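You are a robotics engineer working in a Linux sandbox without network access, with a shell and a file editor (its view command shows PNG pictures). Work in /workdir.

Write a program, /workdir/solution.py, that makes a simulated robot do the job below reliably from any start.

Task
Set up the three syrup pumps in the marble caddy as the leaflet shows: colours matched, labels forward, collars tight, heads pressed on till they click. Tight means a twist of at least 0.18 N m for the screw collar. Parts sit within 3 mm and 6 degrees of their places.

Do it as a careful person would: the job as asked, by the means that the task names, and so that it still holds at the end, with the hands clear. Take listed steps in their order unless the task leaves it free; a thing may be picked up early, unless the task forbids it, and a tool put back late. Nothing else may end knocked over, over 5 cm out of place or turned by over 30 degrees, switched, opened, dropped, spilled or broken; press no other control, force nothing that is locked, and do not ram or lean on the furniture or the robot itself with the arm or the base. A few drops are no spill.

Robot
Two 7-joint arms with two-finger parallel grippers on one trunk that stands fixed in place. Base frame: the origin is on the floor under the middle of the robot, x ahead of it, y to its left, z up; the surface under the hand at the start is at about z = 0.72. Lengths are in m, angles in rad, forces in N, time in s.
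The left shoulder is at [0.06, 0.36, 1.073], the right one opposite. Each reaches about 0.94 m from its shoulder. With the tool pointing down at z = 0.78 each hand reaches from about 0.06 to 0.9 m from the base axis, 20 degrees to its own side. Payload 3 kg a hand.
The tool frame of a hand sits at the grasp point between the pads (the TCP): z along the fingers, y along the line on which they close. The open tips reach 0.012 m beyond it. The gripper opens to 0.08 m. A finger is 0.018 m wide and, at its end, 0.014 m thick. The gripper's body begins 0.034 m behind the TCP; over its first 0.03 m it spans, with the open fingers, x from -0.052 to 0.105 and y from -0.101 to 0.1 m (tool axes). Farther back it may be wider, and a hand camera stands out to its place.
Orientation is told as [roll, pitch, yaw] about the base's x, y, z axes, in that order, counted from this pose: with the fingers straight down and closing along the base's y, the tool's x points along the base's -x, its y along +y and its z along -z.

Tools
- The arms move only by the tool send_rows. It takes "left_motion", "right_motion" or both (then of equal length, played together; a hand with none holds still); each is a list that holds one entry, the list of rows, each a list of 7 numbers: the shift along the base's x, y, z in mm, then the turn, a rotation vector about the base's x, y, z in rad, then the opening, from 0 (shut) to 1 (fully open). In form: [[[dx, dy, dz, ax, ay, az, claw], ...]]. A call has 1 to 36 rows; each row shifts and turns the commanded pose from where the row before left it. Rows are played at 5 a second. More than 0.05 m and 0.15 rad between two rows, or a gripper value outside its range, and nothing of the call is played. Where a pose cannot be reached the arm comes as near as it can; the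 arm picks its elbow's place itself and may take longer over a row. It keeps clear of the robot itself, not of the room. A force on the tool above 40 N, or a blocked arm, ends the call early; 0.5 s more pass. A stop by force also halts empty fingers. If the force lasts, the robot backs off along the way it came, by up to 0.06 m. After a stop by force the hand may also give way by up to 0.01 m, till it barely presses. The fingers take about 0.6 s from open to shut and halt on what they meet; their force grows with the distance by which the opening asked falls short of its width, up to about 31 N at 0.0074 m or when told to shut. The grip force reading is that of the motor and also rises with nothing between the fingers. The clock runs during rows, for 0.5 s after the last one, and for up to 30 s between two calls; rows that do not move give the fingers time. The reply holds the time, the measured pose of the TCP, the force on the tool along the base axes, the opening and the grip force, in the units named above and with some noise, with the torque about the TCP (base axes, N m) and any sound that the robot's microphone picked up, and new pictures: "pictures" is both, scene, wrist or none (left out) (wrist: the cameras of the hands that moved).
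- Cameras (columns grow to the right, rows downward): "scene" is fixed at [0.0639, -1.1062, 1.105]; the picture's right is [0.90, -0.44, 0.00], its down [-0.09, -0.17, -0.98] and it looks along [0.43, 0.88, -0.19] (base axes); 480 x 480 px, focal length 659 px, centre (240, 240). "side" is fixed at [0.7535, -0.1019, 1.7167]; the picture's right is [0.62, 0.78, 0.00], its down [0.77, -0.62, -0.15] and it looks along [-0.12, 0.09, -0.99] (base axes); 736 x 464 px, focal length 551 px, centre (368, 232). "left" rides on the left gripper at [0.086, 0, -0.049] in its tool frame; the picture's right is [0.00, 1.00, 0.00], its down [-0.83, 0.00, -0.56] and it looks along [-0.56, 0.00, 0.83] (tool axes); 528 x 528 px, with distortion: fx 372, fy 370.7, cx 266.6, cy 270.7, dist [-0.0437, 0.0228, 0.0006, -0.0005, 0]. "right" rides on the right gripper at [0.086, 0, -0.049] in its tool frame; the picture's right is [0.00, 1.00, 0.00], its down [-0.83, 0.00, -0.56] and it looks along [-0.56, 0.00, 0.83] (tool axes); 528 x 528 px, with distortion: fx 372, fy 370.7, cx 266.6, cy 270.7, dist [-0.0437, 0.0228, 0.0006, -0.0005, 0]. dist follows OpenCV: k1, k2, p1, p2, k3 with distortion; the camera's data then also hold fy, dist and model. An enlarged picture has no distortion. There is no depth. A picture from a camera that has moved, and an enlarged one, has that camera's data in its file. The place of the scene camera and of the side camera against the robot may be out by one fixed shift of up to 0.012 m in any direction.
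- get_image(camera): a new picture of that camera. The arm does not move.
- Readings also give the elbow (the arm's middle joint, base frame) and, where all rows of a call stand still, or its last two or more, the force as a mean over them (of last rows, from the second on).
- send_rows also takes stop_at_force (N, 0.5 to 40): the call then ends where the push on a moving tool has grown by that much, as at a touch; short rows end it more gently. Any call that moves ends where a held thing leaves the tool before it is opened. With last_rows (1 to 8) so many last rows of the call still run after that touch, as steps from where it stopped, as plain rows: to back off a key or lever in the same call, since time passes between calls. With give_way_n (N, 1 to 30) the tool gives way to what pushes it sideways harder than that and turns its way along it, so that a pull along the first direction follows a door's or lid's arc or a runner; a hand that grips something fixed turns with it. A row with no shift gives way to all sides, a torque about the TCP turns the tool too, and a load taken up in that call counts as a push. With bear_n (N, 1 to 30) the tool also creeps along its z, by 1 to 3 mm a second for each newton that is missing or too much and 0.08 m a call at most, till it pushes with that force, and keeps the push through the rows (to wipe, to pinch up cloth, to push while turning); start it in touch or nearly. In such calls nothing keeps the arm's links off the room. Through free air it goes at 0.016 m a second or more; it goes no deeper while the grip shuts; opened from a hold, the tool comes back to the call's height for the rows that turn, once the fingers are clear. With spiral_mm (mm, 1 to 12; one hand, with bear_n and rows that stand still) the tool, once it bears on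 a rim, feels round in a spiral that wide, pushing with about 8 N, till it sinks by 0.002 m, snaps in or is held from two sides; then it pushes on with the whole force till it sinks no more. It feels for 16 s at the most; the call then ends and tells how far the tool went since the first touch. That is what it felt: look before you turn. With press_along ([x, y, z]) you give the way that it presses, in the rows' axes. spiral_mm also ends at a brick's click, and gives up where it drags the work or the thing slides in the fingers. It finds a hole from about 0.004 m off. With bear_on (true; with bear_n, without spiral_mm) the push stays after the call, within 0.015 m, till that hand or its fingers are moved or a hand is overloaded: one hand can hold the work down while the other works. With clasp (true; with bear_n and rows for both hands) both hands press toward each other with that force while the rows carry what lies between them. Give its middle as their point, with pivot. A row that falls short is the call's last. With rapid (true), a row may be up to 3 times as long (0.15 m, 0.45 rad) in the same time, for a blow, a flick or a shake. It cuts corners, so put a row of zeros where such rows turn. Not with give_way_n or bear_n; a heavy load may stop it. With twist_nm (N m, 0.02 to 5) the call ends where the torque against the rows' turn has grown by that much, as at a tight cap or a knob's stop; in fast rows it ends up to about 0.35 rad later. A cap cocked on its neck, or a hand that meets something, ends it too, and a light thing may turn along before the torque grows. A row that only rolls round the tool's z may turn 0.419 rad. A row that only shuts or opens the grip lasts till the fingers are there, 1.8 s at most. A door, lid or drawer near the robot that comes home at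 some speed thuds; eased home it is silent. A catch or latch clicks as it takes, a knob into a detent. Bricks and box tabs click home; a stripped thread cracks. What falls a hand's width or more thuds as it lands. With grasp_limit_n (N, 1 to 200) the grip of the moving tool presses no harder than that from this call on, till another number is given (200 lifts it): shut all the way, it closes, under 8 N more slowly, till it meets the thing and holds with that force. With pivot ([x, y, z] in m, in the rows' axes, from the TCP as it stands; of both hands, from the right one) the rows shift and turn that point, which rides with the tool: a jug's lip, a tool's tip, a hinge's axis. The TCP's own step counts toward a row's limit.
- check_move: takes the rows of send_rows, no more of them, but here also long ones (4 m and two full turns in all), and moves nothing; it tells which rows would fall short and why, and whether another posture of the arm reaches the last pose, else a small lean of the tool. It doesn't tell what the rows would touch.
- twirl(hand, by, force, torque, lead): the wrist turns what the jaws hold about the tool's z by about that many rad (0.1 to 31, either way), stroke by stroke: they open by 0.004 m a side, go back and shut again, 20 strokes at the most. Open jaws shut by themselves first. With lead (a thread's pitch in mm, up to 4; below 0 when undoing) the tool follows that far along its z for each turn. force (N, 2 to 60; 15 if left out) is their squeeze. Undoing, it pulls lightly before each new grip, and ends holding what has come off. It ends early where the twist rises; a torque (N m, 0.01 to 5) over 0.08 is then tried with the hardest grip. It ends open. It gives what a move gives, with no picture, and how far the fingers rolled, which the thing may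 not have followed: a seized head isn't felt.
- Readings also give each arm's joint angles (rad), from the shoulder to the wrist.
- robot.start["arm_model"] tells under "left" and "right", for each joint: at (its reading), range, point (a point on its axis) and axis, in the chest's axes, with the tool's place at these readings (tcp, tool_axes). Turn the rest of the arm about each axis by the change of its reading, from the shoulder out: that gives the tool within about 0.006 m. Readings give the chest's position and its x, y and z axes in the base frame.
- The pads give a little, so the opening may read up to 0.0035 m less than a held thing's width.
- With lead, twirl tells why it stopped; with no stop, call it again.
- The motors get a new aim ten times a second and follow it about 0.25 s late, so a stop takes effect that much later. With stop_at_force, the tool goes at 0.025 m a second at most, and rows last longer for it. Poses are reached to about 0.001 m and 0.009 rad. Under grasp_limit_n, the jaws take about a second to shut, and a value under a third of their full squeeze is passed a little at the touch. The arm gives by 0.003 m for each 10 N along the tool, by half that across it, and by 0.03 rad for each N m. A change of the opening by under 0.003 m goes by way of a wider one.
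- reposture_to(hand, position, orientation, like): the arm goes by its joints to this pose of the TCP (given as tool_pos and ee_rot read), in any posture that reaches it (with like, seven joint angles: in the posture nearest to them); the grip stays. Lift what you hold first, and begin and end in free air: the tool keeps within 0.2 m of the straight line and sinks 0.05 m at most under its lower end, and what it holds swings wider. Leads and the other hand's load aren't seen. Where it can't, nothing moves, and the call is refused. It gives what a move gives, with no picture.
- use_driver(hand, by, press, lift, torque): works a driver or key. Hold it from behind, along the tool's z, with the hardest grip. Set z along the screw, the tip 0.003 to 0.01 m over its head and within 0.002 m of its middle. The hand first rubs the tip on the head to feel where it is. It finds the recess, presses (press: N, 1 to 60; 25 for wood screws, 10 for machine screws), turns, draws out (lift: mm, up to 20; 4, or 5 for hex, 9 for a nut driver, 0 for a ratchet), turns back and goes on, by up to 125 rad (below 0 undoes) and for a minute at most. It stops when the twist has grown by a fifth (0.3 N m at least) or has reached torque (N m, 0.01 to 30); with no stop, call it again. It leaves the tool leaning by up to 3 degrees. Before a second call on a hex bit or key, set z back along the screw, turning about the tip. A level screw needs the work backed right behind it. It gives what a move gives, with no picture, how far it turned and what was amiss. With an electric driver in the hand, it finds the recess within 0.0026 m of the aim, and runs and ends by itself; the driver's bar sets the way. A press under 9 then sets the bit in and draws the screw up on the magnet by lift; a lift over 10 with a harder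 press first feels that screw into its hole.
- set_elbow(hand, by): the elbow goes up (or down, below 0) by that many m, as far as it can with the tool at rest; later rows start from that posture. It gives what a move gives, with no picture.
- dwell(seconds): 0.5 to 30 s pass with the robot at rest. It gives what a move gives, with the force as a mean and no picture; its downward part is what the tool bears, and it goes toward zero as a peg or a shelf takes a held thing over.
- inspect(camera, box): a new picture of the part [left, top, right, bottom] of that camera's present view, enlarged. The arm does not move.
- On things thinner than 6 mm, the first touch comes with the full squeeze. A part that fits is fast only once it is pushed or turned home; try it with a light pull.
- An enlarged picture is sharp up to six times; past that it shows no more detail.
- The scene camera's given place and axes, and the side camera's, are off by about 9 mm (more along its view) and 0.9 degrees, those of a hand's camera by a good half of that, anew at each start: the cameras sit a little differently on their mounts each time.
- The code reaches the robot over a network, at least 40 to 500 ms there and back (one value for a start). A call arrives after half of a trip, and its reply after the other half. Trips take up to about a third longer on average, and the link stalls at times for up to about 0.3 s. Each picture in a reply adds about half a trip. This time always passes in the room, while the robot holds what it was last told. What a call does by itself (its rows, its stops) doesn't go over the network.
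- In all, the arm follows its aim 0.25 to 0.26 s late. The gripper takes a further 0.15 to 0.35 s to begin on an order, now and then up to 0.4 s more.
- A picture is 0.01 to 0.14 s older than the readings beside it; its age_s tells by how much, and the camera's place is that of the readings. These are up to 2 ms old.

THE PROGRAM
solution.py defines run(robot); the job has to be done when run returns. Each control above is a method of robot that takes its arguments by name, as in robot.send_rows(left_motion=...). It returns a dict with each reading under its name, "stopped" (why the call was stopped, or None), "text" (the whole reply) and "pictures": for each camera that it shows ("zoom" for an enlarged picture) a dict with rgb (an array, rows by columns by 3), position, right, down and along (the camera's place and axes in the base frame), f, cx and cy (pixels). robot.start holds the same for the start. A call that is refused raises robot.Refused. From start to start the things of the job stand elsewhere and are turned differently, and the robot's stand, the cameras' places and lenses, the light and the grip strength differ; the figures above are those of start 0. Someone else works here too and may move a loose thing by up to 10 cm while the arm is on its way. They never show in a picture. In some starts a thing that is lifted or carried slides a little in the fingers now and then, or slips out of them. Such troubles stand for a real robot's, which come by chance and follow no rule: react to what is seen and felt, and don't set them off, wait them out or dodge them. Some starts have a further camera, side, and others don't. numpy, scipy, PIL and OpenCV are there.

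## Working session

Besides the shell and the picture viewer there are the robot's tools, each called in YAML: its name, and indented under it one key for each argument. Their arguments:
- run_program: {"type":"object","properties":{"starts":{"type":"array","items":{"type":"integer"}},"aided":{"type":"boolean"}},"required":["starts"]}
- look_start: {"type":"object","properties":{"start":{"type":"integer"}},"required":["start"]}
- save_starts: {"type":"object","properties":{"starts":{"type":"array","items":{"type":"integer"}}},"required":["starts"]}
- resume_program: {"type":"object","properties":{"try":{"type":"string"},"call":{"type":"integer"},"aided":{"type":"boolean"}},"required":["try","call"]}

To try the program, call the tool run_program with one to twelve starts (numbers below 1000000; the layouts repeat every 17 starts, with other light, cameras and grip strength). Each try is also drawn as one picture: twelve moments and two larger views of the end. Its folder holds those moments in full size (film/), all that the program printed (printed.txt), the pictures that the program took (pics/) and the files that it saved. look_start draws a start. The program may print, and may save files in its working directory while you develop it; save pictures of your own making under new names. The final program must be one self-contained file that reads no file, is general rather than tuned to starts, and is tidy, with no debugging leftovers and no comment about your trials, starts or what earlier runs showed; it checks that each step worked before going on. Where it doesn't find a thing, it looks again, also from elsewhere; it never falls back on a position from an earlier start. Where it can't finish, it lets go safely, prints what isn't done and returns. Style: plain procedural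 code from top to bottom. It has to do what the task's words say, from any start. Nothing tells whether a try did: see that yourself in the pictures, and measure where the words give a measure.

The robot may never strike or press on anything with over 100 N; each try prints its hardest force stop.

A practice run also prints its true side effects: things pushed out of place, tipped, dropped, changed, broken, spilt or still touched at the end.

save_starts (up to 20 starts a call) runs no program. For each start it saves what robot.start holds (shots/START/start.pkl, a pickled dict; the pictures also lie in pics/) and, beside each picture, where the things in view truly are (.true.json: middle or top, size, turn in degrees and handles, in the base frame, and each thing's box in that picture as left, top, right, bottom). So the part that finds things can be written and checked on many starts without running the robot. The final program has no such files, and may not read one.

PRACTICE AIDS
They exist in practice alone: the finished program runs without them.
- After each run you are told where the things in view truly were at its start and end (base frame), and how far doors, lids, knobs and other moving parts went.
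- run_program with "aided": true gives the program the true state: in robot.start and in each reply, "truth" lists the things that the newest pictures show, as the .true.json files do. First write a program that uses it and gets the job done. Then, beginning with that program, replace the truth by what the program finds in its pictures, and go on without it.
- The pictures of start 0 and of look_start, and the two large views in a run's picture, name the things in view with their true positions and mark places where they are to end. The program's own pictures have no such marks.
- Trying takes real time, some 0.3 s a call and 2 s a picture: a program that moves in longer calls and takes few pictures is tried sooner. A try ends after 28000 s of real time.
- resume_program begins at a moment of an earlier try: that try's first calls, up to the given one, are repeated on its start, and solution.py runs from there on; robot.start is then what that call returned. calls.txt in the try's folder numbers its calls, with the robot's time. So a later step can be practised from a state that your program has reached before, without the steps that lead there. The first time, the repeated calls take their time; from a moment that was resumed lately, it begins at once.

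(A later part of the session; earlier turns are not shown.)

View /workdir/tmp/a.png

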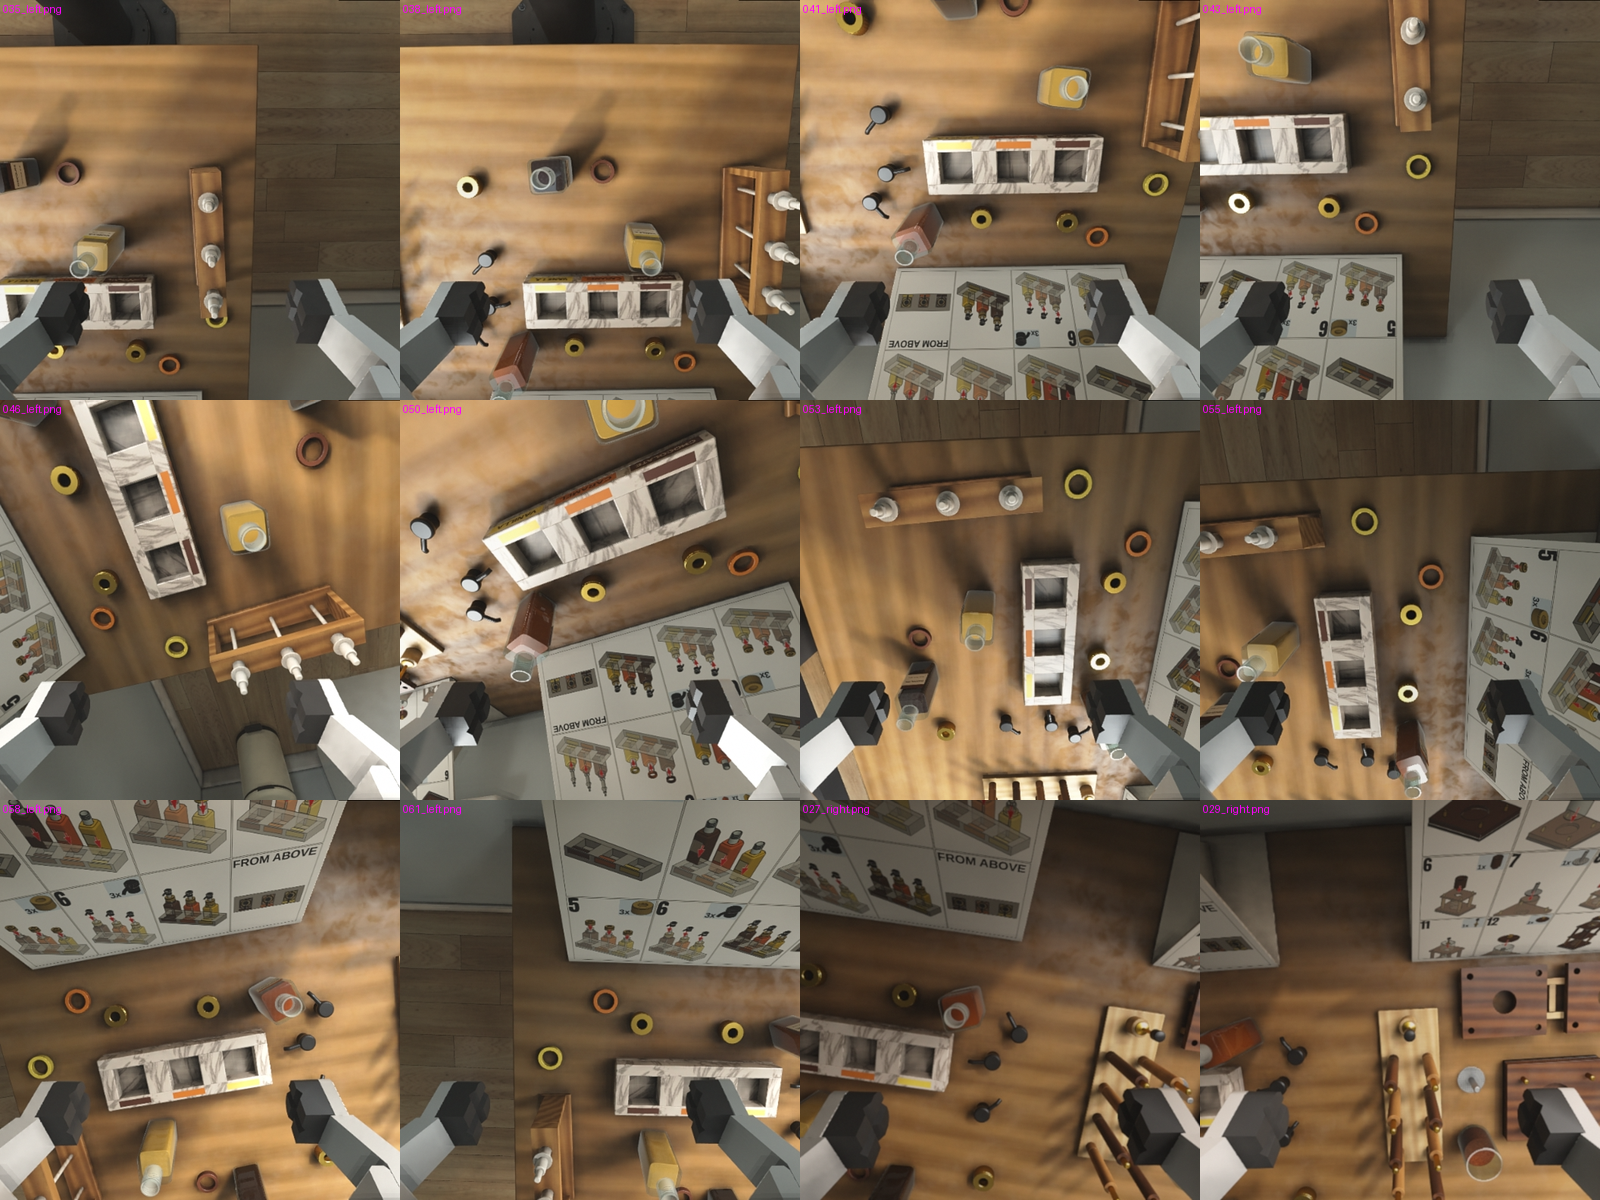

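run_program:
  starts: [17,35,20,22,23,24,25,26,27,28,29,30]

```text
start 17: the program ran to its end; ended at 127 s after 45 calls; force stops 0; side effects: none; picture: runs/013_start17/film.png
truly, at the start (base frame, m): marble syrup caddy middle [0.655, -0.055, 0.737], turned -90.0 degrees; square chocolate bottle middle [0.67, 0.138, 0.784], turned 92.0 degrees; brown neck ring middle [0.467, -0.108, 0.724], turned -105.0 degrees; syrup pump middle [0.58, 0.203, 0.801], turned -90.0 degrees; square caramel bottle middle [0.754, 0.022, 0.784], turned 0.0 degrees; orange neck ring middle [0.54, -0.068, 0.724], turned -141.0 degrees; syrup pump middle [0.645, 0.203, 0.801], turned -90.0 degrees; square vanilla bottle middle [0.503, 0.114, 0.784], turned 60.0 degrees; yellow neck ring middle [0.775, -0.147, 0.724], turned 0.0 degrees; syrup pump middle [0.71, 0.203, 0.801], turned -90.0 degrees; screw collar middle [0.697, -0.318, 0.729], turned -134.0 degrees; pump head middle [0.591, -0.331, 0.732], turned 15.0 degrees; screw collar middle [0.561, -0.241, 0.729], turned -19.0 degrees; pump head middle [0.459, -0.273, 0.732], turned 94.0 degrees; screw collar middle [0.522, 0.002, 0.729], turned -136.0 degrees; pump head middle [0.673, -0.231, 0.732], turned 18.0 degrees
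truly, at the end (base frame, m): marble syrup caddy middle [0.655, -0.055, 0.737], turned -90.0 degrees; square chocolate bottle middle [0.67, 0.138, 0.784], turned 92.0 degrees; brown neck ring middle [0.467, -0.108, 0.724], turned -105.0 degrees; syrup pump middle [0.58, 0.203, 0.801], turned -90.0 degrees; square caramel bottle middle [0.754, 0.022, 0.784], turned 0.0 degrees; orange neck ring middle [0.54, -0.068, 0.724], turned -141.0 degrees; syrup pump middle [0.645, 0.203, 0.801], turned -90.0 degrees; square vanilla bottle middle [0.503, 0.114, 0.784], turned 60.0 degrees; yellow neck ring middle [0.775, -0.147, 0.724], turned 0.0 degrees; syrup pump middle [0.71, 0.203, 0.801], turned -90.0 degrees; screw collar middle [0.697, -0.318, 0.729], turned -134.0 degrees; pump head middle [0.591, -0.331, 0.732], turned 15.0 degrees; screw collar middle [0.561, -0.241, 0.729], turned -19.0 degrees; pump head middle [0.459, -0.273, 0.732], turned 94.0 degrees; screw collar middle [0.522, 0.002, 0.729], turned -136.0 degrees; pump head middle [0.673, -0.231, 0.732], turned 18.0 degrees

start 35: the program ran to its end; ended at 148 s after 45 calls; force stops 0; side effects: none; picture: runs/013_start35/film.png
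truly, at the start (base frame, m): marble syrup caddy middle [0.703, 0.087, 0.737], turned -93.0 degrees; square chocolate bottle middle [0.447, 0.307, 0.784], turned 15.0 degrees; brown neck ring middle [0.831, 0.022, 0.724], turned -159.0 degrees; syrup pump middle [0.558, 0.288, 0.801], turned -77.0 degrees; square caramel bottle middle [0.612, 0.108, 0.784], turned 12.0 degrees; orange neck ring middle [0.853, 0.109, 0.724], turned 18.0 degrees; syrup pump middle [0.621, 0.303, 0.801], turned -77.0 degrees; square vanilla bottle middle [0.82, 0.189, 0.784], turned -165.0 degrees; yellow neck ring middle [0.524, -0.065, 0.724], turned 41.0 degrees; syrup pump middle [0.684, 0.318, 0.801], turned -77.0 degrees; screw collar middle [0.661, -0.102, 0.729], turned 116.0 degrees; pump head middle [0.603, 0.014, 0.732], turned 22.0 degrees; screw collar middle [0.794, 0.083, 0.729], turned -99.0 degrees; pump head middle [0.448, -0.064, 0.732], turned 43.0 degrees; screw collar middle [0.743, -0.122, 0.729], turned 149.0 degrees; pump head middle [0.848, -0.147, 0.732], turned 50.0 degrees
truly, at the end (base frame, m): marble syrup caddy middle [0.703, 0.087, 0.737], turned -93.0 degrees; square chocolate bottle middle [0.447, 0.307, 0.784], turned 15.0 degrees; brown neck ring middle [0.831, 0.022, 0.724], turned -159.0 degrees; syrup pump middle [0.558, 0.288, 0.801], turned -77.0 degrees; square caramel bottle middle [0.612, 0.108, 0.784], turned 12.0 degrees; orange neck ring middle [0.853, 0.109, 0.724], turned 18.0 degrees; syrup pump middle [0.621, 0.303, 0.801], turned -77.0 degrees; square vanilla bottle middle [0.82, 0.189, 0.784], turned -165.0 degrees; yellow neck ring middle [0.524, -0.065, 0.724], turned 41.0 degrees; syrup pump middle [0.684, 0.318, 0.801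], turned -77.0 degrees; screw collar middle [0.661, -0.102, 0.729], turned 116.0 degrees; pump head middle [0.603, 0.014, 0.732], turned 22.0 degrees; screw collar middle [0.794, 0.083, 0.729], turned -99.0 degrees; pump head middle [0.448, -0.064, 0.732], turned 43.0 degrees; screw collar middle [0.743, -0.122, 0.729], turned 149.0 degrees; pump head middle [0.848, -0.147, 0.732], turned 50.0 degrees

start 20: the program ran to its end; ended at 125 s after 45 calls; force stops 0; side effects: none; picture: runs/013_start20/film.png
truly, at the start (base frame, m): marble syrup caddy middle [0.803, -0.013, 0.737], turned 83.0 degrees; square chocolate bottle middle [0.598, 0.156, 0.784], turned -93.0 degrees; brown neck ring middle [0.679, -0.026, 0.724], turned -26.0 degrees; syrup pump middle [0.6, 0.251, 0.801], turned -87.0 degrees; square caramel bottle middle [0.775, 0.177, 0.784], turned -67.0 degrees; orange neck ring middle [0.584, 0.066, 0.724], turned 175.0 degrees; syrup pump middle [0.665, 0.254, 0.801], turned -87.0 degrees; square vanilla bottle middle [0.681, 0.05, 0.784], turned -8.0 degrees; yellow neck ring middle [0.621, -0.309, 0.724], turned -164.0 degrees; syrup pump middle [0.729, 0.257, 0.801], turned -87.0 degrees; screw collar middle [0.903, -0.29, 0.729], turned -133.0 degrees; pump head middle [0.549, -0.34, 0.732], turned 85.0 degrees; screw collar middle [0.803, -0.255, 0.729], turned -80.0 degrees; pump head middle [0.683, -0.24, 0.732], turned 12.0 degrees; screw collar middle [0.601, -0.076, 0.729], turned -83.0 degrees; pump head middle [0.592, -0.143, 0.732], turned -75.0 degrees
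truly, at the end (base frame, m): marble syrup caddy middle [0.803, -0.013, 0.737], turned 83.0 degrees; square chocolate bottle middle [0.598, 0.156, 0.784], turned -93.0 degrees; brown neck ring middle [0.679, -0.026, 0.724], turned -26.0 degrees; syrup pump middle [0.6, 0.251, 0.801], turned -87.0 degrees; square caramel bottle middle [0.775, 0.177, 0.784], turned -67.0 degrees; orange neck ring middle [0.584, 0.066, 0.724], turned 175.0 degrees; syrup pump middle [0.665, 0.254, 0.801], turned -87.0 degrees; square vanilla bottle middle [0.681, 0.05, 0.784], turned -8.0 degrees; yellow neck ring middle [0.621, -0.309, 0.724], turned -164.0 degrees; syrup pump middle [0.729, 0.257, 0.801], turned -87.0 degrees; screw collar middle [0.903, -0.29, 0.729], turned -133.0 degrees; pump head middle [0.549, -0.34, 0.732], turned 85.0 degrees; screw collar middle [0.803, -0.255, 0.729], turned -80.0 degrees; pump head middle [0.683, -0.24, 0.732], turned 12.0 degrees; screw collar middle [0.601, -0.076, 0.729], turned -83.0 degrees; pump head middle [0.592, -0.143, 0.732], turned -75.0 degrees

start 22: the program ran to its end; ended at 141 s after 45 calls; force stops 0; side effects: none; picture: runs/013_start22/film.png
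truly, at the start (base frame, m): marble syrup caddy middle [0.671, -0.056, 0.737], turned -92.0 degrees; square chocolate bottle middle [0.726, 0.124, 0.784], turned 23.0 degrees; brown neck ring middle [0.577, 0.027, 0.724], turned -137.0 degrees; syrup pump middle [0.581, 0.203, 0.801], turned -92.0 degrees; square caramel bottle middle [0.473, 0.169, 0.784], turned 42.0 degrees; orange neck ring middle [0.54, -0.187, 0.724], turned -147.0 degrees; syrup pump middle [0.646, 0.202, 0.801], turned -92.0 degrees; square vanilla bottle middle [0.784, -0.147, 0.784], turned -52.0 degrees; yellow neck ring middle [0.537, -0.278, 0.724], turned -36.0 degrees; syrup pump middle [0.711, 0.2, 0.801], turned -92.0 degrees; screw collar middle [0.474, 0.062, 0.729], turned 11.0 degrees; pump head middle [0.447, -0.269, 0.732], turned -161.0 degrees; screw collar middle [0.701, -0.258, 0.729], turned 13.0 degrees; pump head middle [0.78, -0.298, 0.732], turned 119.0 degrees; screw collar middle [0.759, -0.035, 0.729], turned 90.0 degrees; pump head middle [0.669, -0.359, 0.732], turned -93.0 degrees
truly, at the end (base frame, m): marble syrup caddy middle [0.671, -0.056, 0.737], turned -92.0 degrees; square chocolate bottle middle [0.726, 0.124, 0.784], turned 23.0 degrees; brown neck ring middle [0.577, 0.027, 0.724], turned -137.0 degrees; syrup pump middle [0.581, 0.203, 0.801], turned -92.0 degrees; square caramel bottle middle [0.473, 0.169, 0.784], turned 42.0 degrees; orange neck ring middle [0.54, -0.187, 0.724], turned -147.0 degrees; syrup pump middle [0.646, 0.202, 0.801], turned -92.0 degrees; square vanilla bottle middle [0.784, -0.147, 0.784], turned -52.0 degrees; yellow neck ring middle [0.537, -0.278, 0.724], turned -36.0 degrees; syrup pump middle [0.711,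 0.2, 0.801], turned -92.0 degrees; screw collar middle [0.474, 0.062, 0.729], turned 11.0 degrees; pump head middle [0.447, -0.269, 0.732], turned -161.0 degrees; screw collar middle [0.701, -0.258, 0.729], turned 13.0 degrees; pump head middle [0.78, -0.298, 0.732], turned 119.0 degrees; screw collar middle [0.759, -0.035, 0.729], turned 90.0 degrees; pump head middle [0.669, -0.359, 0.732], turned -93.0 degrees

start 23: the program ran to its end; ended at 131 s after 45 calls; force stops 0; side effects: none; picture: runs/013_start23/film.png
truly, at the start (base frame, m): marble syrup caddy middle [0.689, -0.071, 0.737], turned -90.0 degrees; square chocolate bottle middle [0.486, -0.069, 0.784], turned 109.0 degrees; brown neck ring middle [0.825, -0.144, 0.724], turned 51.0 degrees; syrup pump middle [0.745, 0.207, 0.801], turned -91.0 degrees; square caramel bottle middle [0.82, 0.122, 0.784], turned 171.0 degrees; orange neck ring middle [0.606, 0.075, 0.724], turned 9.0 degrees; syrup pump middle [0.81, 0.206, 0.801], turned -91.0 degrees; square vanilla bottle middle [0.839, 0.033, 0.784], turned -65.0 degrees; yellow neck ring middle [0.588, -0.238, 0.724], turned 110.0 degrees; syrup pump middle [0.875, 0.205, 0.801], turned -91.0 degrees; screw collar middle [0.596, -0.065, 0.729], turned 46.0 degrees; pump head middle [0.813, -0.202, 0.732], turned -86.0 degrees; screw collar middle [0.787, -0.042, 0.729], turned -131.0 degrees; pump head middle [0.457, 0.0, 0.732], turned 66.0 degrees; screw collar middle [0.46, -0.344, 0.729], turned -48.0 degrees; pump head middle [0.463, -0.199, 0.732], turned -42.0 degrees
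truly, at the end (base frame, m): marble syrup caddy middle [0.689, -0.071, 0.737], turned -90.0 degrees; square chocolate bottle middle [0.486, -0.069, 0.784], turned 109.0 degrees; brown neck ring middle [0.825, -0.144, 0.724], turned 51.0 degrees; syrup pump middle [0.745, 0.207, 0.801], turned -91.0 degrees; square caramel bottle middle [0.82, 0.122, 0.784], turned 171.0 degrees; orange neck ring middle [0.606, 0.075, 0.724], turned 9.0 degrees; syrup pump middle [0.81, 0.206, 0.801], turned -91.0 degrees; square vanilla bottle middle [0.839, 0.033, 0.784], turned -65.0 degrees; yellow neck ring middle [0.588, -0.238, 0.724], turned 110.0 degrees; syrup pump middle [0.875, 0.205, 0.801], turned -91.0 degrees; screw collar middle [0.596, -0.065, 0.729], turned 46.0 degrees; pump head middle [0.813, -0.202, 0.732], turned -86.0 degrees; screw collar middle [0.787, -0.042, 0.729], turned -131.0 degrees; pump head middle [0.457, 0.0, 0.732], turned 66.0 degrees; screw collar middle [0.46, -0.344, 0.729], turned -48.0 degrees; pump head middle [0.463, -0.199, 0.732], turned -42.0 degrees

start 24: the program ran to its end; ended at 130 s after 45 calls; force stops 0; side effects: none; picture: runs/013_start24/film.png
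truly, at the start (base frame, m): marble syrup caddy middle [0.676, -0.022, 0.737], turned -90.0 degrees; square chocolate bottle middle [0.47, 0.137, 0.784], turned 163.0 degrees; brown neck ring middle [0.57, -0.051, 0.724], turned -6.0 degrees; syrup pump middle [0.63, 0.253, 0.801], turned -90.0 degrees; square caramel bottle middle [0.742, 0.178, 0.784], turned -180.0 degrees; orange neck ring middle [0.771, -0.076, 0.724], turned 80.0 degrees; syrup pump middle [0.695, 0.253, 0.801], turned -90.0 degrees; square vanilla bottle middle [0.561, -0.132, 0.784], turned -75.0 degrees; yellow neck ring middle [0.812, -0.007, 0.724], turned -35.0 degrees; syrup pump middle [0.76, 0.253, 0.801], turned -90.0 degrees; screw collar middle [0.478, 0.059, 0.729], turned -61.0 degrees; pump head middle [0.84, -0.164, 0.732], turned 118.0 degrees; screw collar middle [0.591, 0.02, 0.729], turned -149.0 degrees; pump head middle [0.711, -0.211, 0.732], turned 115.0 degrees; screw collar middle [0.778, 0.07, 0.729], turned -3.0 degrees; pump head middle [0.581, -0.219, 0.732], turned 109.0 degrees
truly, at the end (base frame, m): marble syrup caddy middle [0.676, -0.022, 0.737], turned -90.0 degrees; square chocolate bottle middle [0.47, 0.137, 0.784], turned 163.0 degrees; brown neck ring middle [0.57, -0.051, 0.724], turned -6.0 degrees; syrup pump middle [0.63, 0.253, 0.801], turned -90.0 degrees; square caramel bottle middle [0.742, 0.178, 0.784], turned -180.0 degrees; orange neck ring middle [0.771, -0.076, 0.724], turned 80.0 degrees; syrup pump middle [0.695, 0.253, 0.801], turned -90.0 degrees; square vanilla bottle middle [0.561, -0.132, 0.784], turned -75.0 degrees; yellow neck ring middle [0.812, -0.007, 0.724], turned -35.0 degrees; syrup pump middle [0.76, 0.253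, 0.801], turned -90.0 degrees; screw collar middle [0.478, 0.059, 0.729], turned -61.0 degrees; pump head middle [0.84, -0.164, 0.732], turned 118.0 degrees; screw collar middle [0.591, 0.02, 0.729], turned -149.0 degrees; pump head middle [0.711, -0.211, 0.732], turned 115.0 degrees; screw collar middle [0.778, 0.07, 0.729], turned -3.0 degrees; pump head middle [0.581, -0.219, 0.732], turned 109.0 degrees

start 25: the program ran to its end; ended at 125 s after 45 calls; force stops 0; side effects: none; picture: runs/013_start25/film.png
truly, at the start (base frame, m): marble syrup caddy middle [0.629, -0.034, 0.737], turned -94.0 degrees; square chocolate bottle middle [0.764, 0.027, 0.784], turned -132.0 degrees; brown neck ring middle [0.52, -0.012, 0.724], turned -66.0 degrees; syrup pump middle [0.497, 0.197, 0.801], turned -91.0 degrees; square caramel bottle middle [0.395, -0.016, 0.784], turned -69.0 degrees; orange neck ring middle [0.63, -0.259, 0.724], turned -22.0 degrees; syrup pump middle [0.562, 0.197, 0.801], turned -91.0 degrees; square vanilla bottle middle [0.408, 0.122, 0.784], turned 117.0 degrees; yellow neck ring middle [0.75, -0.146, 0.724], turned -160.0 degrees; syrup pump middle [0.627, 0.196, 0.801], turned -91.0 degrees; screw collar middle [0.522, -0.197, 0.729], turned 86.0 degrees; pump head middle [0.448, -0.304, 0.732], turned 60.0 degrees; screw collar middle [0.599, -0.344, 0.729], turned 105.0 degrees; pump head middle [0.751, -0.284, 0.732], turned 165.0 degrees; screw collar middle [0.715, -0.353, 0.729], turned 12.0 degrees; pump head middle [0.434, -0.106, 0.732], turned -11.0 degrees
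truly, at the end (base frame, m): marble syrup caddy middle [0.629, -0.034, 0.737], turned -94.0 degrees; square chocolate bottle middle [0.764, 0.027, 0.784], turned -132.0 degrees; brown neck ring middle [0.52, -0.012, 0.724], turned -66.0 degrees; syrup pump middle [0.497, 0.197, 0.801], turned -91.0 degrees; square caramel bottle middle [0.395, -0.016, 0.784], turned -69.0 degrees; orange neck ring middle [0.63, -0.259, 0.724], turned -22.0 degrees; syrup pump middle [0.562, 0.197, 0.801], turned -91.0 degrees; square vanilla bottle middle [0.408, 0.122, 0.784], turned 117.0 degrees; yellow neck ring middle [0.75, -0.146, 0.724], turned -160.0 degrees; syrup pump middle [0.627, 0.196, 0.801], turned -91.0 degrees; screw collar middle [0.522, -0.197, 0.729], turned 86.0 degrees; pump head middle [0.448, -0.304, 0.732], turned 60.0 degrees; screw collar middle [0.599, -0.344, 0.729], turned 105.0 degrees; pump head middle [0.751, -0.284, 0.732], turned 165.0 degrees; screw collar middle [0.715, -0.353, 0.729], turned 12.0 degrees; pump head middle [0.434, -0.106, 0.732], turned -11.0 degrees

start 26: the program ran to its end; ended at 139 s after 45 calls; force stops 0; side effects: none; picture: runs/013_start26/film.png
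truly, at the start (base frame, m): marble syrup caddy middle [0.539, -0.025, 0.737], turned 164.0 degrees; square chocolate bottle middle [0.837, 0.15, 0.784], turned 1.0 degrees; brown neck ring middle [0.834, -0.203, 0.724], turned 104.0 degrees; syrup pump middle [0.552, 0.185, 0.801], turned -88.0 degrees; square caramel bottle middle [0.733, 0.087, 0.784], turned 65.0 degrees; orange neck ring middle [0.834, 0.002, 0.724], turned -30.0 degrees; syrup pump middle [0.617, 0.187, 0.801], turned -88.0 degrees; square vanilla bottle middle [0.729, -0.029, 0.784], turned 158.0 degrees; yellow neck ring middle [0.635, -0.227, 0.724], turned 24.0 degrees; syrup pump middle [0.682, 0.19, 0.801], turned -88.0 degrees; screw collar middle [0.846, -0.352, 0.729], turned 132.0 degrees; pump head middle [0.581, -0.139, 0.732], turned -78.0 degrees; screw collar middle [0.484, -0.221, 0.729], turned 54.0 degrees; pump head middle [0.699, -0.352, 0.732], turned 103.0 degrees; screw collar middle [0.74, -0.228, 0.729], turned 26.0 degrees; pump head middle [0.814, -0.095, 0.732], turned 111.0 degrees
truly, at the end (base frame, m): marble syrup caddy middle [0.539, -0.025, 0.737], turned 164.0 degrees; square chocolate bottle middle [0.837, 0.15, 0.784], turned 1.0 degrees; brown neck ring middle [0.834, -0.203, 0.724], turned 104.0 degrees; syrup pump middle [0.552, 0.185, 0.801], turned -88.0 degrees; square caramel bottle middle [0.733, 0.087, 0.784], turned 65.0 degrees; orange neck ring middle [0.834, 0.002, 0.724], turned -30.0 degrees; syrup pump middle [0.617, 0.187, 0.801], turned -88.0 degrees; square vanilla bottle middle [0.729, -0.029, 0.784], turned 158.0 degrees; yellow neck ring middle [0.635, -0.227, 0.724], turned 24.0 degrees; syrup pump middle [0.682, 0.19,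 0.801], turned -88.0 degrees; screw collar middle [0.846, -0.352, 0.729], turned 132.0 degrees; pump head middle [0.581, -0.139, 0.732], turned -78.0 degrees; screw collar middle [0.484, -0.221, 0.729], turned 54.0 degrees; pump head middle [0.699, -0.352, 0.732], turned 103.0 degrees; screw collar middle [0.74, -0.228, 0.729], turned 26.0 degrees; pump head middle [0.814, -0.095, 0.732], turned 111.0 degrees

start 27: the program ran to its end; ended at 130 s after 45 calls; force stops 0; side effects: none; picture: runs/013_start27/film.png
truly, at the start (base frame, m): marble syrup caddy middle [0.658, -0.061, 0.737], turned -81.0 degrees; square chocolate bottle middle [0.815, 0.003, 0.784], turned -32.0 degrees; brown neck ring middle [0.806, -0.326, 0.724], turned 175.0 degrees; syrup pump middle [0.624, 0.203, 0.801], turned -90.0 degrees; square caramel bottle middle [0.45, 0.073, 0.784], turned 5.0 degrees; orange neck ring middle [0.519, 0.056, 0.724], turned 53.0 degrees; syrup pump middle [0.689, 0.203, 0.801], turned -90.0 degrees; square vanilla bottle middle [0.622, 0.125, 0.784], turned -115.0 degrees; yellow neck ring middle [0.748, -0.252, 0.724], turned -48.0 degrees; syrup pump middle [0.754, 0.204, 0.801], turned -90.0 degrees; screw collar middle [0.604, -0.259, 0.729], turned -14.0 degrees; pump head middle [0.601, -0.344, 0.732], turned -15.0 degrees; screw collar middle [0.528, -0.137, 0.729], turned -176.0 degrees; pump head middle [0.829, -0.259, 0.732], turned 39.0 degrees; screw collar middle [0.817, 0.115, 0.729], turned 73.0 degrees; pump head middle [0.778, -0.117, 0.732], turned 163.0 degrees
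truly, at the end (base frame, m): marble syrup caddy middle [0.658, -0.061, 0.737], turned -81.0 degrees; square chocolate bottle middle [0.815, 0.003, 0.784], turned -32.0 degrees; brown neck ring middle [0.806, -0.326, 0.724], turned 175.0 degrees; syrup pump middle [0.624, 0.203, 0.801], turned -90.0 degrees; square caramel bottle middle [0.45, 0.073, 0.784], turned 5.0 degrees; orange neck ring middle [0.519, 0.056, 0.724], turned 53.0 degrees; syrup pump middle [0.689, 0.203, 0.801], turned -90.0 degrees; square vanilla bottle middle [0.622, 0.125, 0.784], turned -115.0 degrees; yellow neck ring middle [0.748, -0.252, 0.724], turned -48.0 degrees; syrup pump middle [0.754, 0.204, 0.801], turned -90.0 degrees; screw collar middle [0.604, -0.259, 0.729], turned -14.0 degrees; pump head middle [0.601, -0.344, 0.732], turned -15.0 degrees; screw collar middle [0.528, -0.137, 0.729], turned -176.0 degrees; pump head middle [0.829, -0.259, 0.732], turned 39.0 degrees; screw collar middle [0.817, 0.115, 0.729], turned 73.0 degrees; pump head middle [0.778, -0.117, 0.732], turned 163.0 degrees

start 28: the program ran to its end; ended at 124 s after 45 calls; force stops 0; side effects: none; picture: runs/013_start28/film.png
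truly, at the start (base frame, m): marble syrup caddy middle [0.683, -0.07, 0.737], turned -89.0 degrees; square chocolate bottle middle [0.752, 0.122, 0.784], turned 143.0 degrees; brown neck ring middle [0.657, 0.123, 0.724], turned -1.0 degrees; syrup pump middle [0.63, 0.203, 0.801], turned -90.0 degrees; square caramel bottle middle [0.78, -0.003, 0.784], turned -2.0 degrees; orange neck ring middle [0.535, -0.276, 0.724], turned 163.0 degrees; syrup pump middle [0.695, 0.203, 0.801], turned -90.0 degrees; square vanilla bottle middle [0.823, -0.081, 0.784], turned -134.0 degrees; yellow neck ring middle [0.58, -0.025, 0.724], turned 1.0 degrees; syrup pump middle [0.76, 0.203, 0.801], turned -90.0 degrees; screw collar middle [0.655, -0.308, 0.729], turned -5.0 degrees; pump head middle [0.827, -0.159, 0.732], turned 37.0 degrees; screw collar middle [0.441, -0.04, 0.729], turned -80.0 degrees; pump head middle [0.57, -0.342, 0.732], turned -70.0 degrees; screw collar middle [0.826, -0.329, 0.729], turned 75.0 degrees; pump head middle [0.778, -0.255, 0.732], turned 13.0 degrees
truly, at the end (base frame, m): marble syrup caddy middle [0.683, -0.07, 0.737], turned -89.0 degrees; square chocolate bottle middle [0.752, 0.122, 0.784], turned 143.0 degrees; brown neck ring middle [0.657, 0.123, 0.724], turned -1.0 degrees; syrup pump middle [0.63, 0.203, 0.801], turned -90.0 degrees; square caramel bottle middle [0.78, -0.003, 0.784], turned -2.0 degrees; orange neck ring middle [0.535, -0.276, 0.724], turned 163.0 degrees; syrup pump middle [0.695, 0.203, 0.801], turned -90.0 degrees; square vanilla bottle middle [0.823, -0.081, 0.784], turned -134.0 degrees; yellow neck ring middle [0.58, -0.025, 0.724], turned 1.0 degrees; syrup pump middle [0.76, 0.203, 0.801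], turned -90.0 degrees; screw collar middle [0.655, -0.308, 0.729], turned -5.0 degrees; pump head middle [0.827, -0.159, 0.732], turned 37.0 degrees; screw collar middle [0.441, -0.04, 0.729], turned -80.0 degrees; pump head middle [0.57, -0.342, 0.732], turned -70.0 degrees; screw collar middle [0.826, -0.329, 0.729], turned 75.0 degrees; pump head middle [0.778, -0.255, 0.732], turned 13.0 degrees

start 29: the program ran to its end; ended at 134 s after 45 calls; force stops 0; side effects: none; picture: runs/013_start29/film.png
truly, at the start (base frame, m): marble syrup caddy middle [0.658, 0.02, 0.737], turned -95.0 degrees; square chocolate bottle middle [0.766, 0.104, 0.784], turned -141.0 degrees; brown neck ring middle [0.476, -0.018, 0.724], turned 96.0 degrees; syrup pump middle [0.53, 0.24, 0.801], turned -95.0 degrees; square caramel bottle middle [0.796, 0.205, 0.784], turned -132.0 degrees; orange neck ring middle [0.448, 0.08, 0.724], turned -65.0 degrees; syrup pump middle [0.595, 0.234, 0.801], turned -95.0 degrees; square vanilla bottle middle [0.488, 0.15, 0.784], turned -176.0 degrees; yellow neck ring middle [0.556, 0.116, 0.724], turned 163.0 degrees; syrup pump middle [0.66, 0.229, 0.801], turned -95.0 degrees; screw collar middle [0.542, -0.076, 0.729], turned -158.0 degrees; pump head middle [0.445, -0.137, 0.732], turned 50.0 degrees; screw collar middle [0.562, -0.196, 0.729], turned -111.0 degrees; pump head middle [0.763, -0.218, 0.732], turned -68.0 degrees; screw collar middle [0.745, -0.034, 0.729], turned 92.0 degrees; pump head middle [0.645, -0.173, 0.732], turned 129.0 degrees
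truly, at the end (base frame, m): marble syrup caddy middle [0.658, 0.02, 0.737], turned -95.0 degrees; square chocolate bottle middle [0.766, 0.104, 0.784], turned -141.0 degrees; brown neck ring middle [0.476, -0.018, 0.724], turned 96.0 degrees; syrup pump middle [0.53, 0.24, 0.801], turned -95.0 degrees; square caramel bottle middle [0.796, 0.205, 0.784], turned -132.0 degrees; orange neck ring middle [0.448, 0.08, 0.724], turned -65.0 degrees; syrup pump middle [0.595, 0.234, 0.801], turned -95.0 degrees; square vanilla bottle middle [0.488, 0.15, 0.784], turned -176.0 degrees; yellow neck ring middle [0.556, 0.116, 0.724], turned 163.0 degrees; syrup pump middle [0.66, 0.229, 0.801], turned -95.0 degrees; screw collar middle [0.542, -0.076, 0.729], turned -158.0 degrees; pump head middle [0.445, -0.137, 0.732], turned 50.0 degrees; screw collar middle [0.562, -0.196, 0.729], turned -111.0 degrees; pump head middle [0.763, -0.218, 0.732], turned -68.0 degrees; screw collar middle [0.745, -0.034, 0.729], turned 92.0 degrees; pump head middle [0.645, -0.173, 0.732], turned 129.0 degrees

start 30: the program ran to its end; ended at 132 s after 45 calls; force stops 0; side effects: none; picture: runs/013_start30/film.png
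truly, at the start (base frame, m): marble syrup caddy middle [0.701, 0.052, 0.737], turned 99.0 degrees; square chocolate bottle middle [0.81, 0.253, 0.784], turned 29.0 degrees; brown neck ring middle [0.522, -0.196, 0.724], turned 161.0 degrees; syrup pump middle [0.581, 0.229, 0.801], turned -88.0 degrees; square caramel bottle middle [0.389, 0.145, 0.784], turned -175.0 degrees; orange neck ring middle [0.785, -0.126, 0.724], turned -27.0 degrees; syrup pump middle [0.646, 0.231, 0.801], turned -88.0 degrees; square vanilla bottle middle [0.563, -0.059, 0.784], turned 47.0 degrees; yellow neck ring middle [0.591, 0.129, 0.724], turned -111.0 degrees; syrup pump middle [0.711, 0.234, 0.801], turned -88.0 degrees; screw collar middle [0.592, -0.272, 0.729], turned 61.0 degrees; pump head middle [0.872, -0.261, 0.732], turned 33.0 degrees; screw collar middle [0.416, 0.06, 0.729], turned 83.0 degrees; pump head middle [0.568, 0.043, 0.732], turned -44.0 degrees; screw collar middle [0.713, -0.185, 0.729], turned -129.0 degrees; pump head middle [0.68, -0.316, 0.732], turned 112.0 degrees
truly, at the end (base frame, m): marble syrup caddy middle [0.701, 0.052, 0.737], turned 99.0 degrees; square chocolate bottle middle [0.81, 0.253, 0.784], turned 29.0 degrees; brown neck ring middle [0.522, -0.196, 0.724], turned 161.0 degrees; syrup pump middle [0.581, 0.229, 0.801], turned -88.0 degrees; square caramel bottle middle [0.389, 0.145, 0.784], turned -175.0 degrees; orange neck ring middle [0.785, -0.126, 0.724], turned -27.0 degrees; syrup pump middle [0.646, 0.231, 0.801], turned -88.0 degrees; square vanilla bottle middle [0.563, -0.059, 0.784], turned 47.0 degrees; yellow neck ring middle [0.591, 0.129, 0.724], turned -111.0 degrees; syrup pump middle [0.711, 0.234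, 0.801], turned -88.0 degrees; screw collar middle [0.592, -0.272, 0.729], turned 61.0 degrees; pump head middle [0.872, -0.261, 0.732], turned 33.0 degrees; screw collar middle [0.416, 0.06, 0.729], turned 83.0 degrees; pump head middle [0.568, 0.043, 0.732], turned -44.0 degrees; screw collar middle [0.713, -0.185, 0.729], turned -129.0 degrees; pump head middle [0.68, -0.316, 0.732], turned 112.0 degrees
```

run_program:
  starts: [31,32,33]

```text
start 31: the program ran to its end; ended at 128 s after 45 calls; force stops 0; side effects: none; picture: runs/014_start31/film.png
truly, at the start (base frame, m): marble syrup caddy middle [0.655, -0.055, 0.737], turned -90.0 degrees; square chocolate bottle middle [0.558, 0.049, 0.784], turned 16.0 degrees; brown neck ring middle [0.386, -0.329, 0.724], turned -154.0 degrees; syrup pump middle [0.604, 0.173, 0.801], turned -89.0 degrees; square caramel bottle middle [0.757, -0.052, 0.784], turned 28.0 degrees; orange neck ring middle [0.418, 0.055, 0.724], turned -79.0 degrees; syrup pump middle [0.669, 0.174, 0.801], turned -89.0 degrees; square vanilla bottle middle [0.766, 0.044, 0.784], turned -67.0 degrees; yellow neck ring middle [0.468, 0.133, 0.724], turned 132.0 degrees; syrup pump middle [0.734, 0.175, 0.801], turned -89.0 degrees; screw collar middle [0.551, -0.252, 0.729], turned -73.0 degrees; pump head middle [0.597, -0.328, 0.732], turned 165.0 degrees; screw collar middle [0.774, -0.149, 0.729], turned 91.0 degrees; pump head middle [0.487, -0.175, 0.732], turned -167.0 degrees; screw collar middle [0.576, -0.056, 0.729], turned 47.0 degrees; pump head middle [0.692, -0.336, 0.732], turned -52.0 degrees
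truly, at the end (base frame, m): marble syrup caddy middle [0.655, -0.055, 0.737], turned -90.0 degrees; square chocolate bottle middle [0.558, 0.049, 0.784], turned 16.0 degrees; brown neck ring middle [0.386, -0.329, 0.724], turned -154.0 degrees; syrup pump middle [0.604, 0.173, 0.801], turned -89.0 degrees; square caramel bottle middle [0.757, -0.052, 0.784], turned 28.0 degrees; orange neck ring middle [0.418, 0.055, 0.724], turned -79.0 degrees; syrup pump middle [0.669, 0.174, 0.801], turned -89.0 degrees; square vanilla bottle middle [0.766, 0.044, 0.784], turned -67.0 degrees; yellow neck ring middle [0.468, 0.133, 0.724], turned 132.0 degrees; syrup pump middle [0.734, 0.175, 0.801], turned -89.0 degrees; screw collar middle [0.551, -0.252, 0.729], turned -73.0 degrees; pump head middle [0.597, -0.328, 0.732], turned 165.0 degrees; screw collar middle [0.774, -0.149, 0.729], turned 91.0 degrees; pump head middle [0.487, -0.175, 0.732], turned -167.0 degrees; screw collar middle [0.576, -0.056, 0.729], turned 47.0 degrees; pump head middle [0.692, -0.336, 0.732], turned -52.0 degrees

start 32: the program ran to its end; ended at 133 s after 45 calls; force stops 0; side effects: none; picture: runs/014_start32/film.png
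truly, at the start (base frame, m): marble syrup caddy middle [0.619, -0.014, 0.737], turned -92.0 degrees; square chocolate bottle middle [0.73, 0.031, 0.784], turned 96.0 degrees; brown neck ring middle [0.471, 0.184, 0.724], turned 91.0 degrees; syrup pump middle [0.552, 0.252, 0.801], turned -92.0 degrees; square caramel bottle middle [0.737, -0.036, 0.784], turned 171.0 degrees; orange neck ring middle [0.745, -0.125, 0.724], turned 137.0 degrees; syrup pump middle [0.617, 0.25, 0.801], turned -92.0 degrees; square vanilla bottle middle [0.43, 0.0, 0.784], turned -90.0 degrees; yellow neck ring middle [0.524, 0.044, 0.724], turned 24.0 degrees; syrup pump middle [0.682, 0.247, 0.801], turned -92.0 degrees; screw collar middle [0.672, -0.183, 0.729], turned 17.0 degrees; pump head middle [0.362, -0.054, 0.732], turned -90.0 degrees; screw collar middle [0.765, -0.211, 0.729], turned -157.0 degrees; pump head middle [0.505, -0.172, 0.732], turned 13.0 degrees; screw collar middle [0.605, -0.215, 0.729], turned -90.0 degrees; pump head middle [0.852, -0.299, 0.732], turned 60.0 degrees
truly, at the end (base frame, m): marble syrup caddy middle [0.619, -0.014, 0.737], turned -92.0 degrees; square chocolate bottle middle [0.73, 0.031, 0.784], turned 96.0 degrees; brown neck ring middle [0.471, 0.184, 0.724], turned 91.0 degrees; syrup pump middle [0.552, 0.252, 0.801], turned -92.0 degrees; square caramel bottle middle [0.737, -0.036, 0.784], turned 171.0 degrees; orange neck ring middle [0.745, -0.125, 0.724], turned 137.0 degrees; syrup pump middle [0.617, 0.25, 0.801], turned -92.0 degrees; square vanilla bottle middle [0.43, 0.0, 0.784], turned -90.0 degrees; yellow neck ring middle [0.524, 0.044, 0.724], turned 24.0 degrees; syrup pump middle [0.682, 0.247, 0.801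], turned -92.0 degrees; screw collar middle [0.672, -0.183, 0.729], turned 17.0 degrees; pump head middle [0.362, -0.054, 0.732], turned -90.0 degrees; screw collar middle [0.765, -0.211, 0.729], turned -157.0 degrees; pump head middle [0.505, -0.172, 0.732], turned 13.0 degrees; screw collar middle [0.605, -0.215, 0.729], turned -90.0 degrees; pump head middle [0.852, -0.299, 0.732], turned 60.0 degrees

start 33: the program ran to its end; ended at 125 s after 45 calls; force stops 0; side effects: none; picture: runs/014_start33/film.png
truly, at the start (base frame, m): marble syrup caddy middle [0.635, -0.077, 0.737], turned -87.0 degrees; square chocolate bottle middle [0.461, -0.165, 0.784], turned 10.0 degrees; brown neck ring middle [0.745, -0.17, 0.724], turned 16.0 degrees; syrup pump middle [0.642, 0.198, 0.801], turned -88.0 degrees; square caramel bottle middle [0.491, 0.114, 0.784], turned 92.0 degrees; orange neck ring middle [0.533, -0.264, 0.724], turned -63.0 degrees; syrup pump middle [0.707, 0.201, 0.801], turned -88.0 degrees; square vanilla bottle middle [0.436, 0.003, 0.784], turned 122.0 degrees; yellow neck ring middle [0.375, 0.088, 0.724], turned 147.0 degrees; syrup pump middle [0.772, 0.203, 0.801], turned -88.0 degrees; screw collar middle [0.597, -0.288, 0.729], turned -91.0 degrees; pump head middle [0.736, -0.253, 0.732], turned -52.0 degrees; screw collar middle [0.545, -0.152, 0.729], turned -78.0 degrees; pump head middle [0.422, -0.286, 0.732], turned -131.0 degrees; screw collar middle [0.769, -0.005, 0.729], turned 68.0 degrees; pump head middle [0.554, -0.352, 0.732], turned 80.0 degrees
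truly, at the end (base frame, m): marble syrup caddy middle [0.635, -0.077, 0.737], turned -87.0 degrees; square chocolate bottle middle [0.461, -0.165, 0.784], turned 10.0 degrees; brown neck ring middle [0.745, -0.17, 0.724], turned 16.0 degrees; syrup pump middle [0.642, 0.198, 0.801], turned -88.0 degrees; square caramel bottle middle [0.491, 0.114, 0.784], turned 92.0 degrees; orange neck ring middle [0.533, -0.264, 0.724], turned -63.0 degrees; syrup pump middle [0.707, 0.201, 0.801], turned -88.0 degrees; square vanilla bottle middle [0.436, 0.003, 0.784], turned 122.0 degrees; yellow neck ring middle [0.375, 0.088, 0.724], turned 147.0 degrees; syrup pump middle [0.772, 0.203, 0.801], turned -88.0 degrees; screw collar middle [0.597, -0.288, 0.729], turned -91.0 degrees; pump head middle [0.736, -0.253, 0.732], turned -52.0 degrees; screw collar middle [0.545, -0.152, 0.729], turned -78.0 degrees; pump head middle [0.422, -0.286, 0.732], turned -131.0 degrees; screw collar middle [0.769, -0.005, 0.729], turned 68.0 degrees; pump head middle [0.554, -0.352, 0.732], turned 80.0 degrees
```

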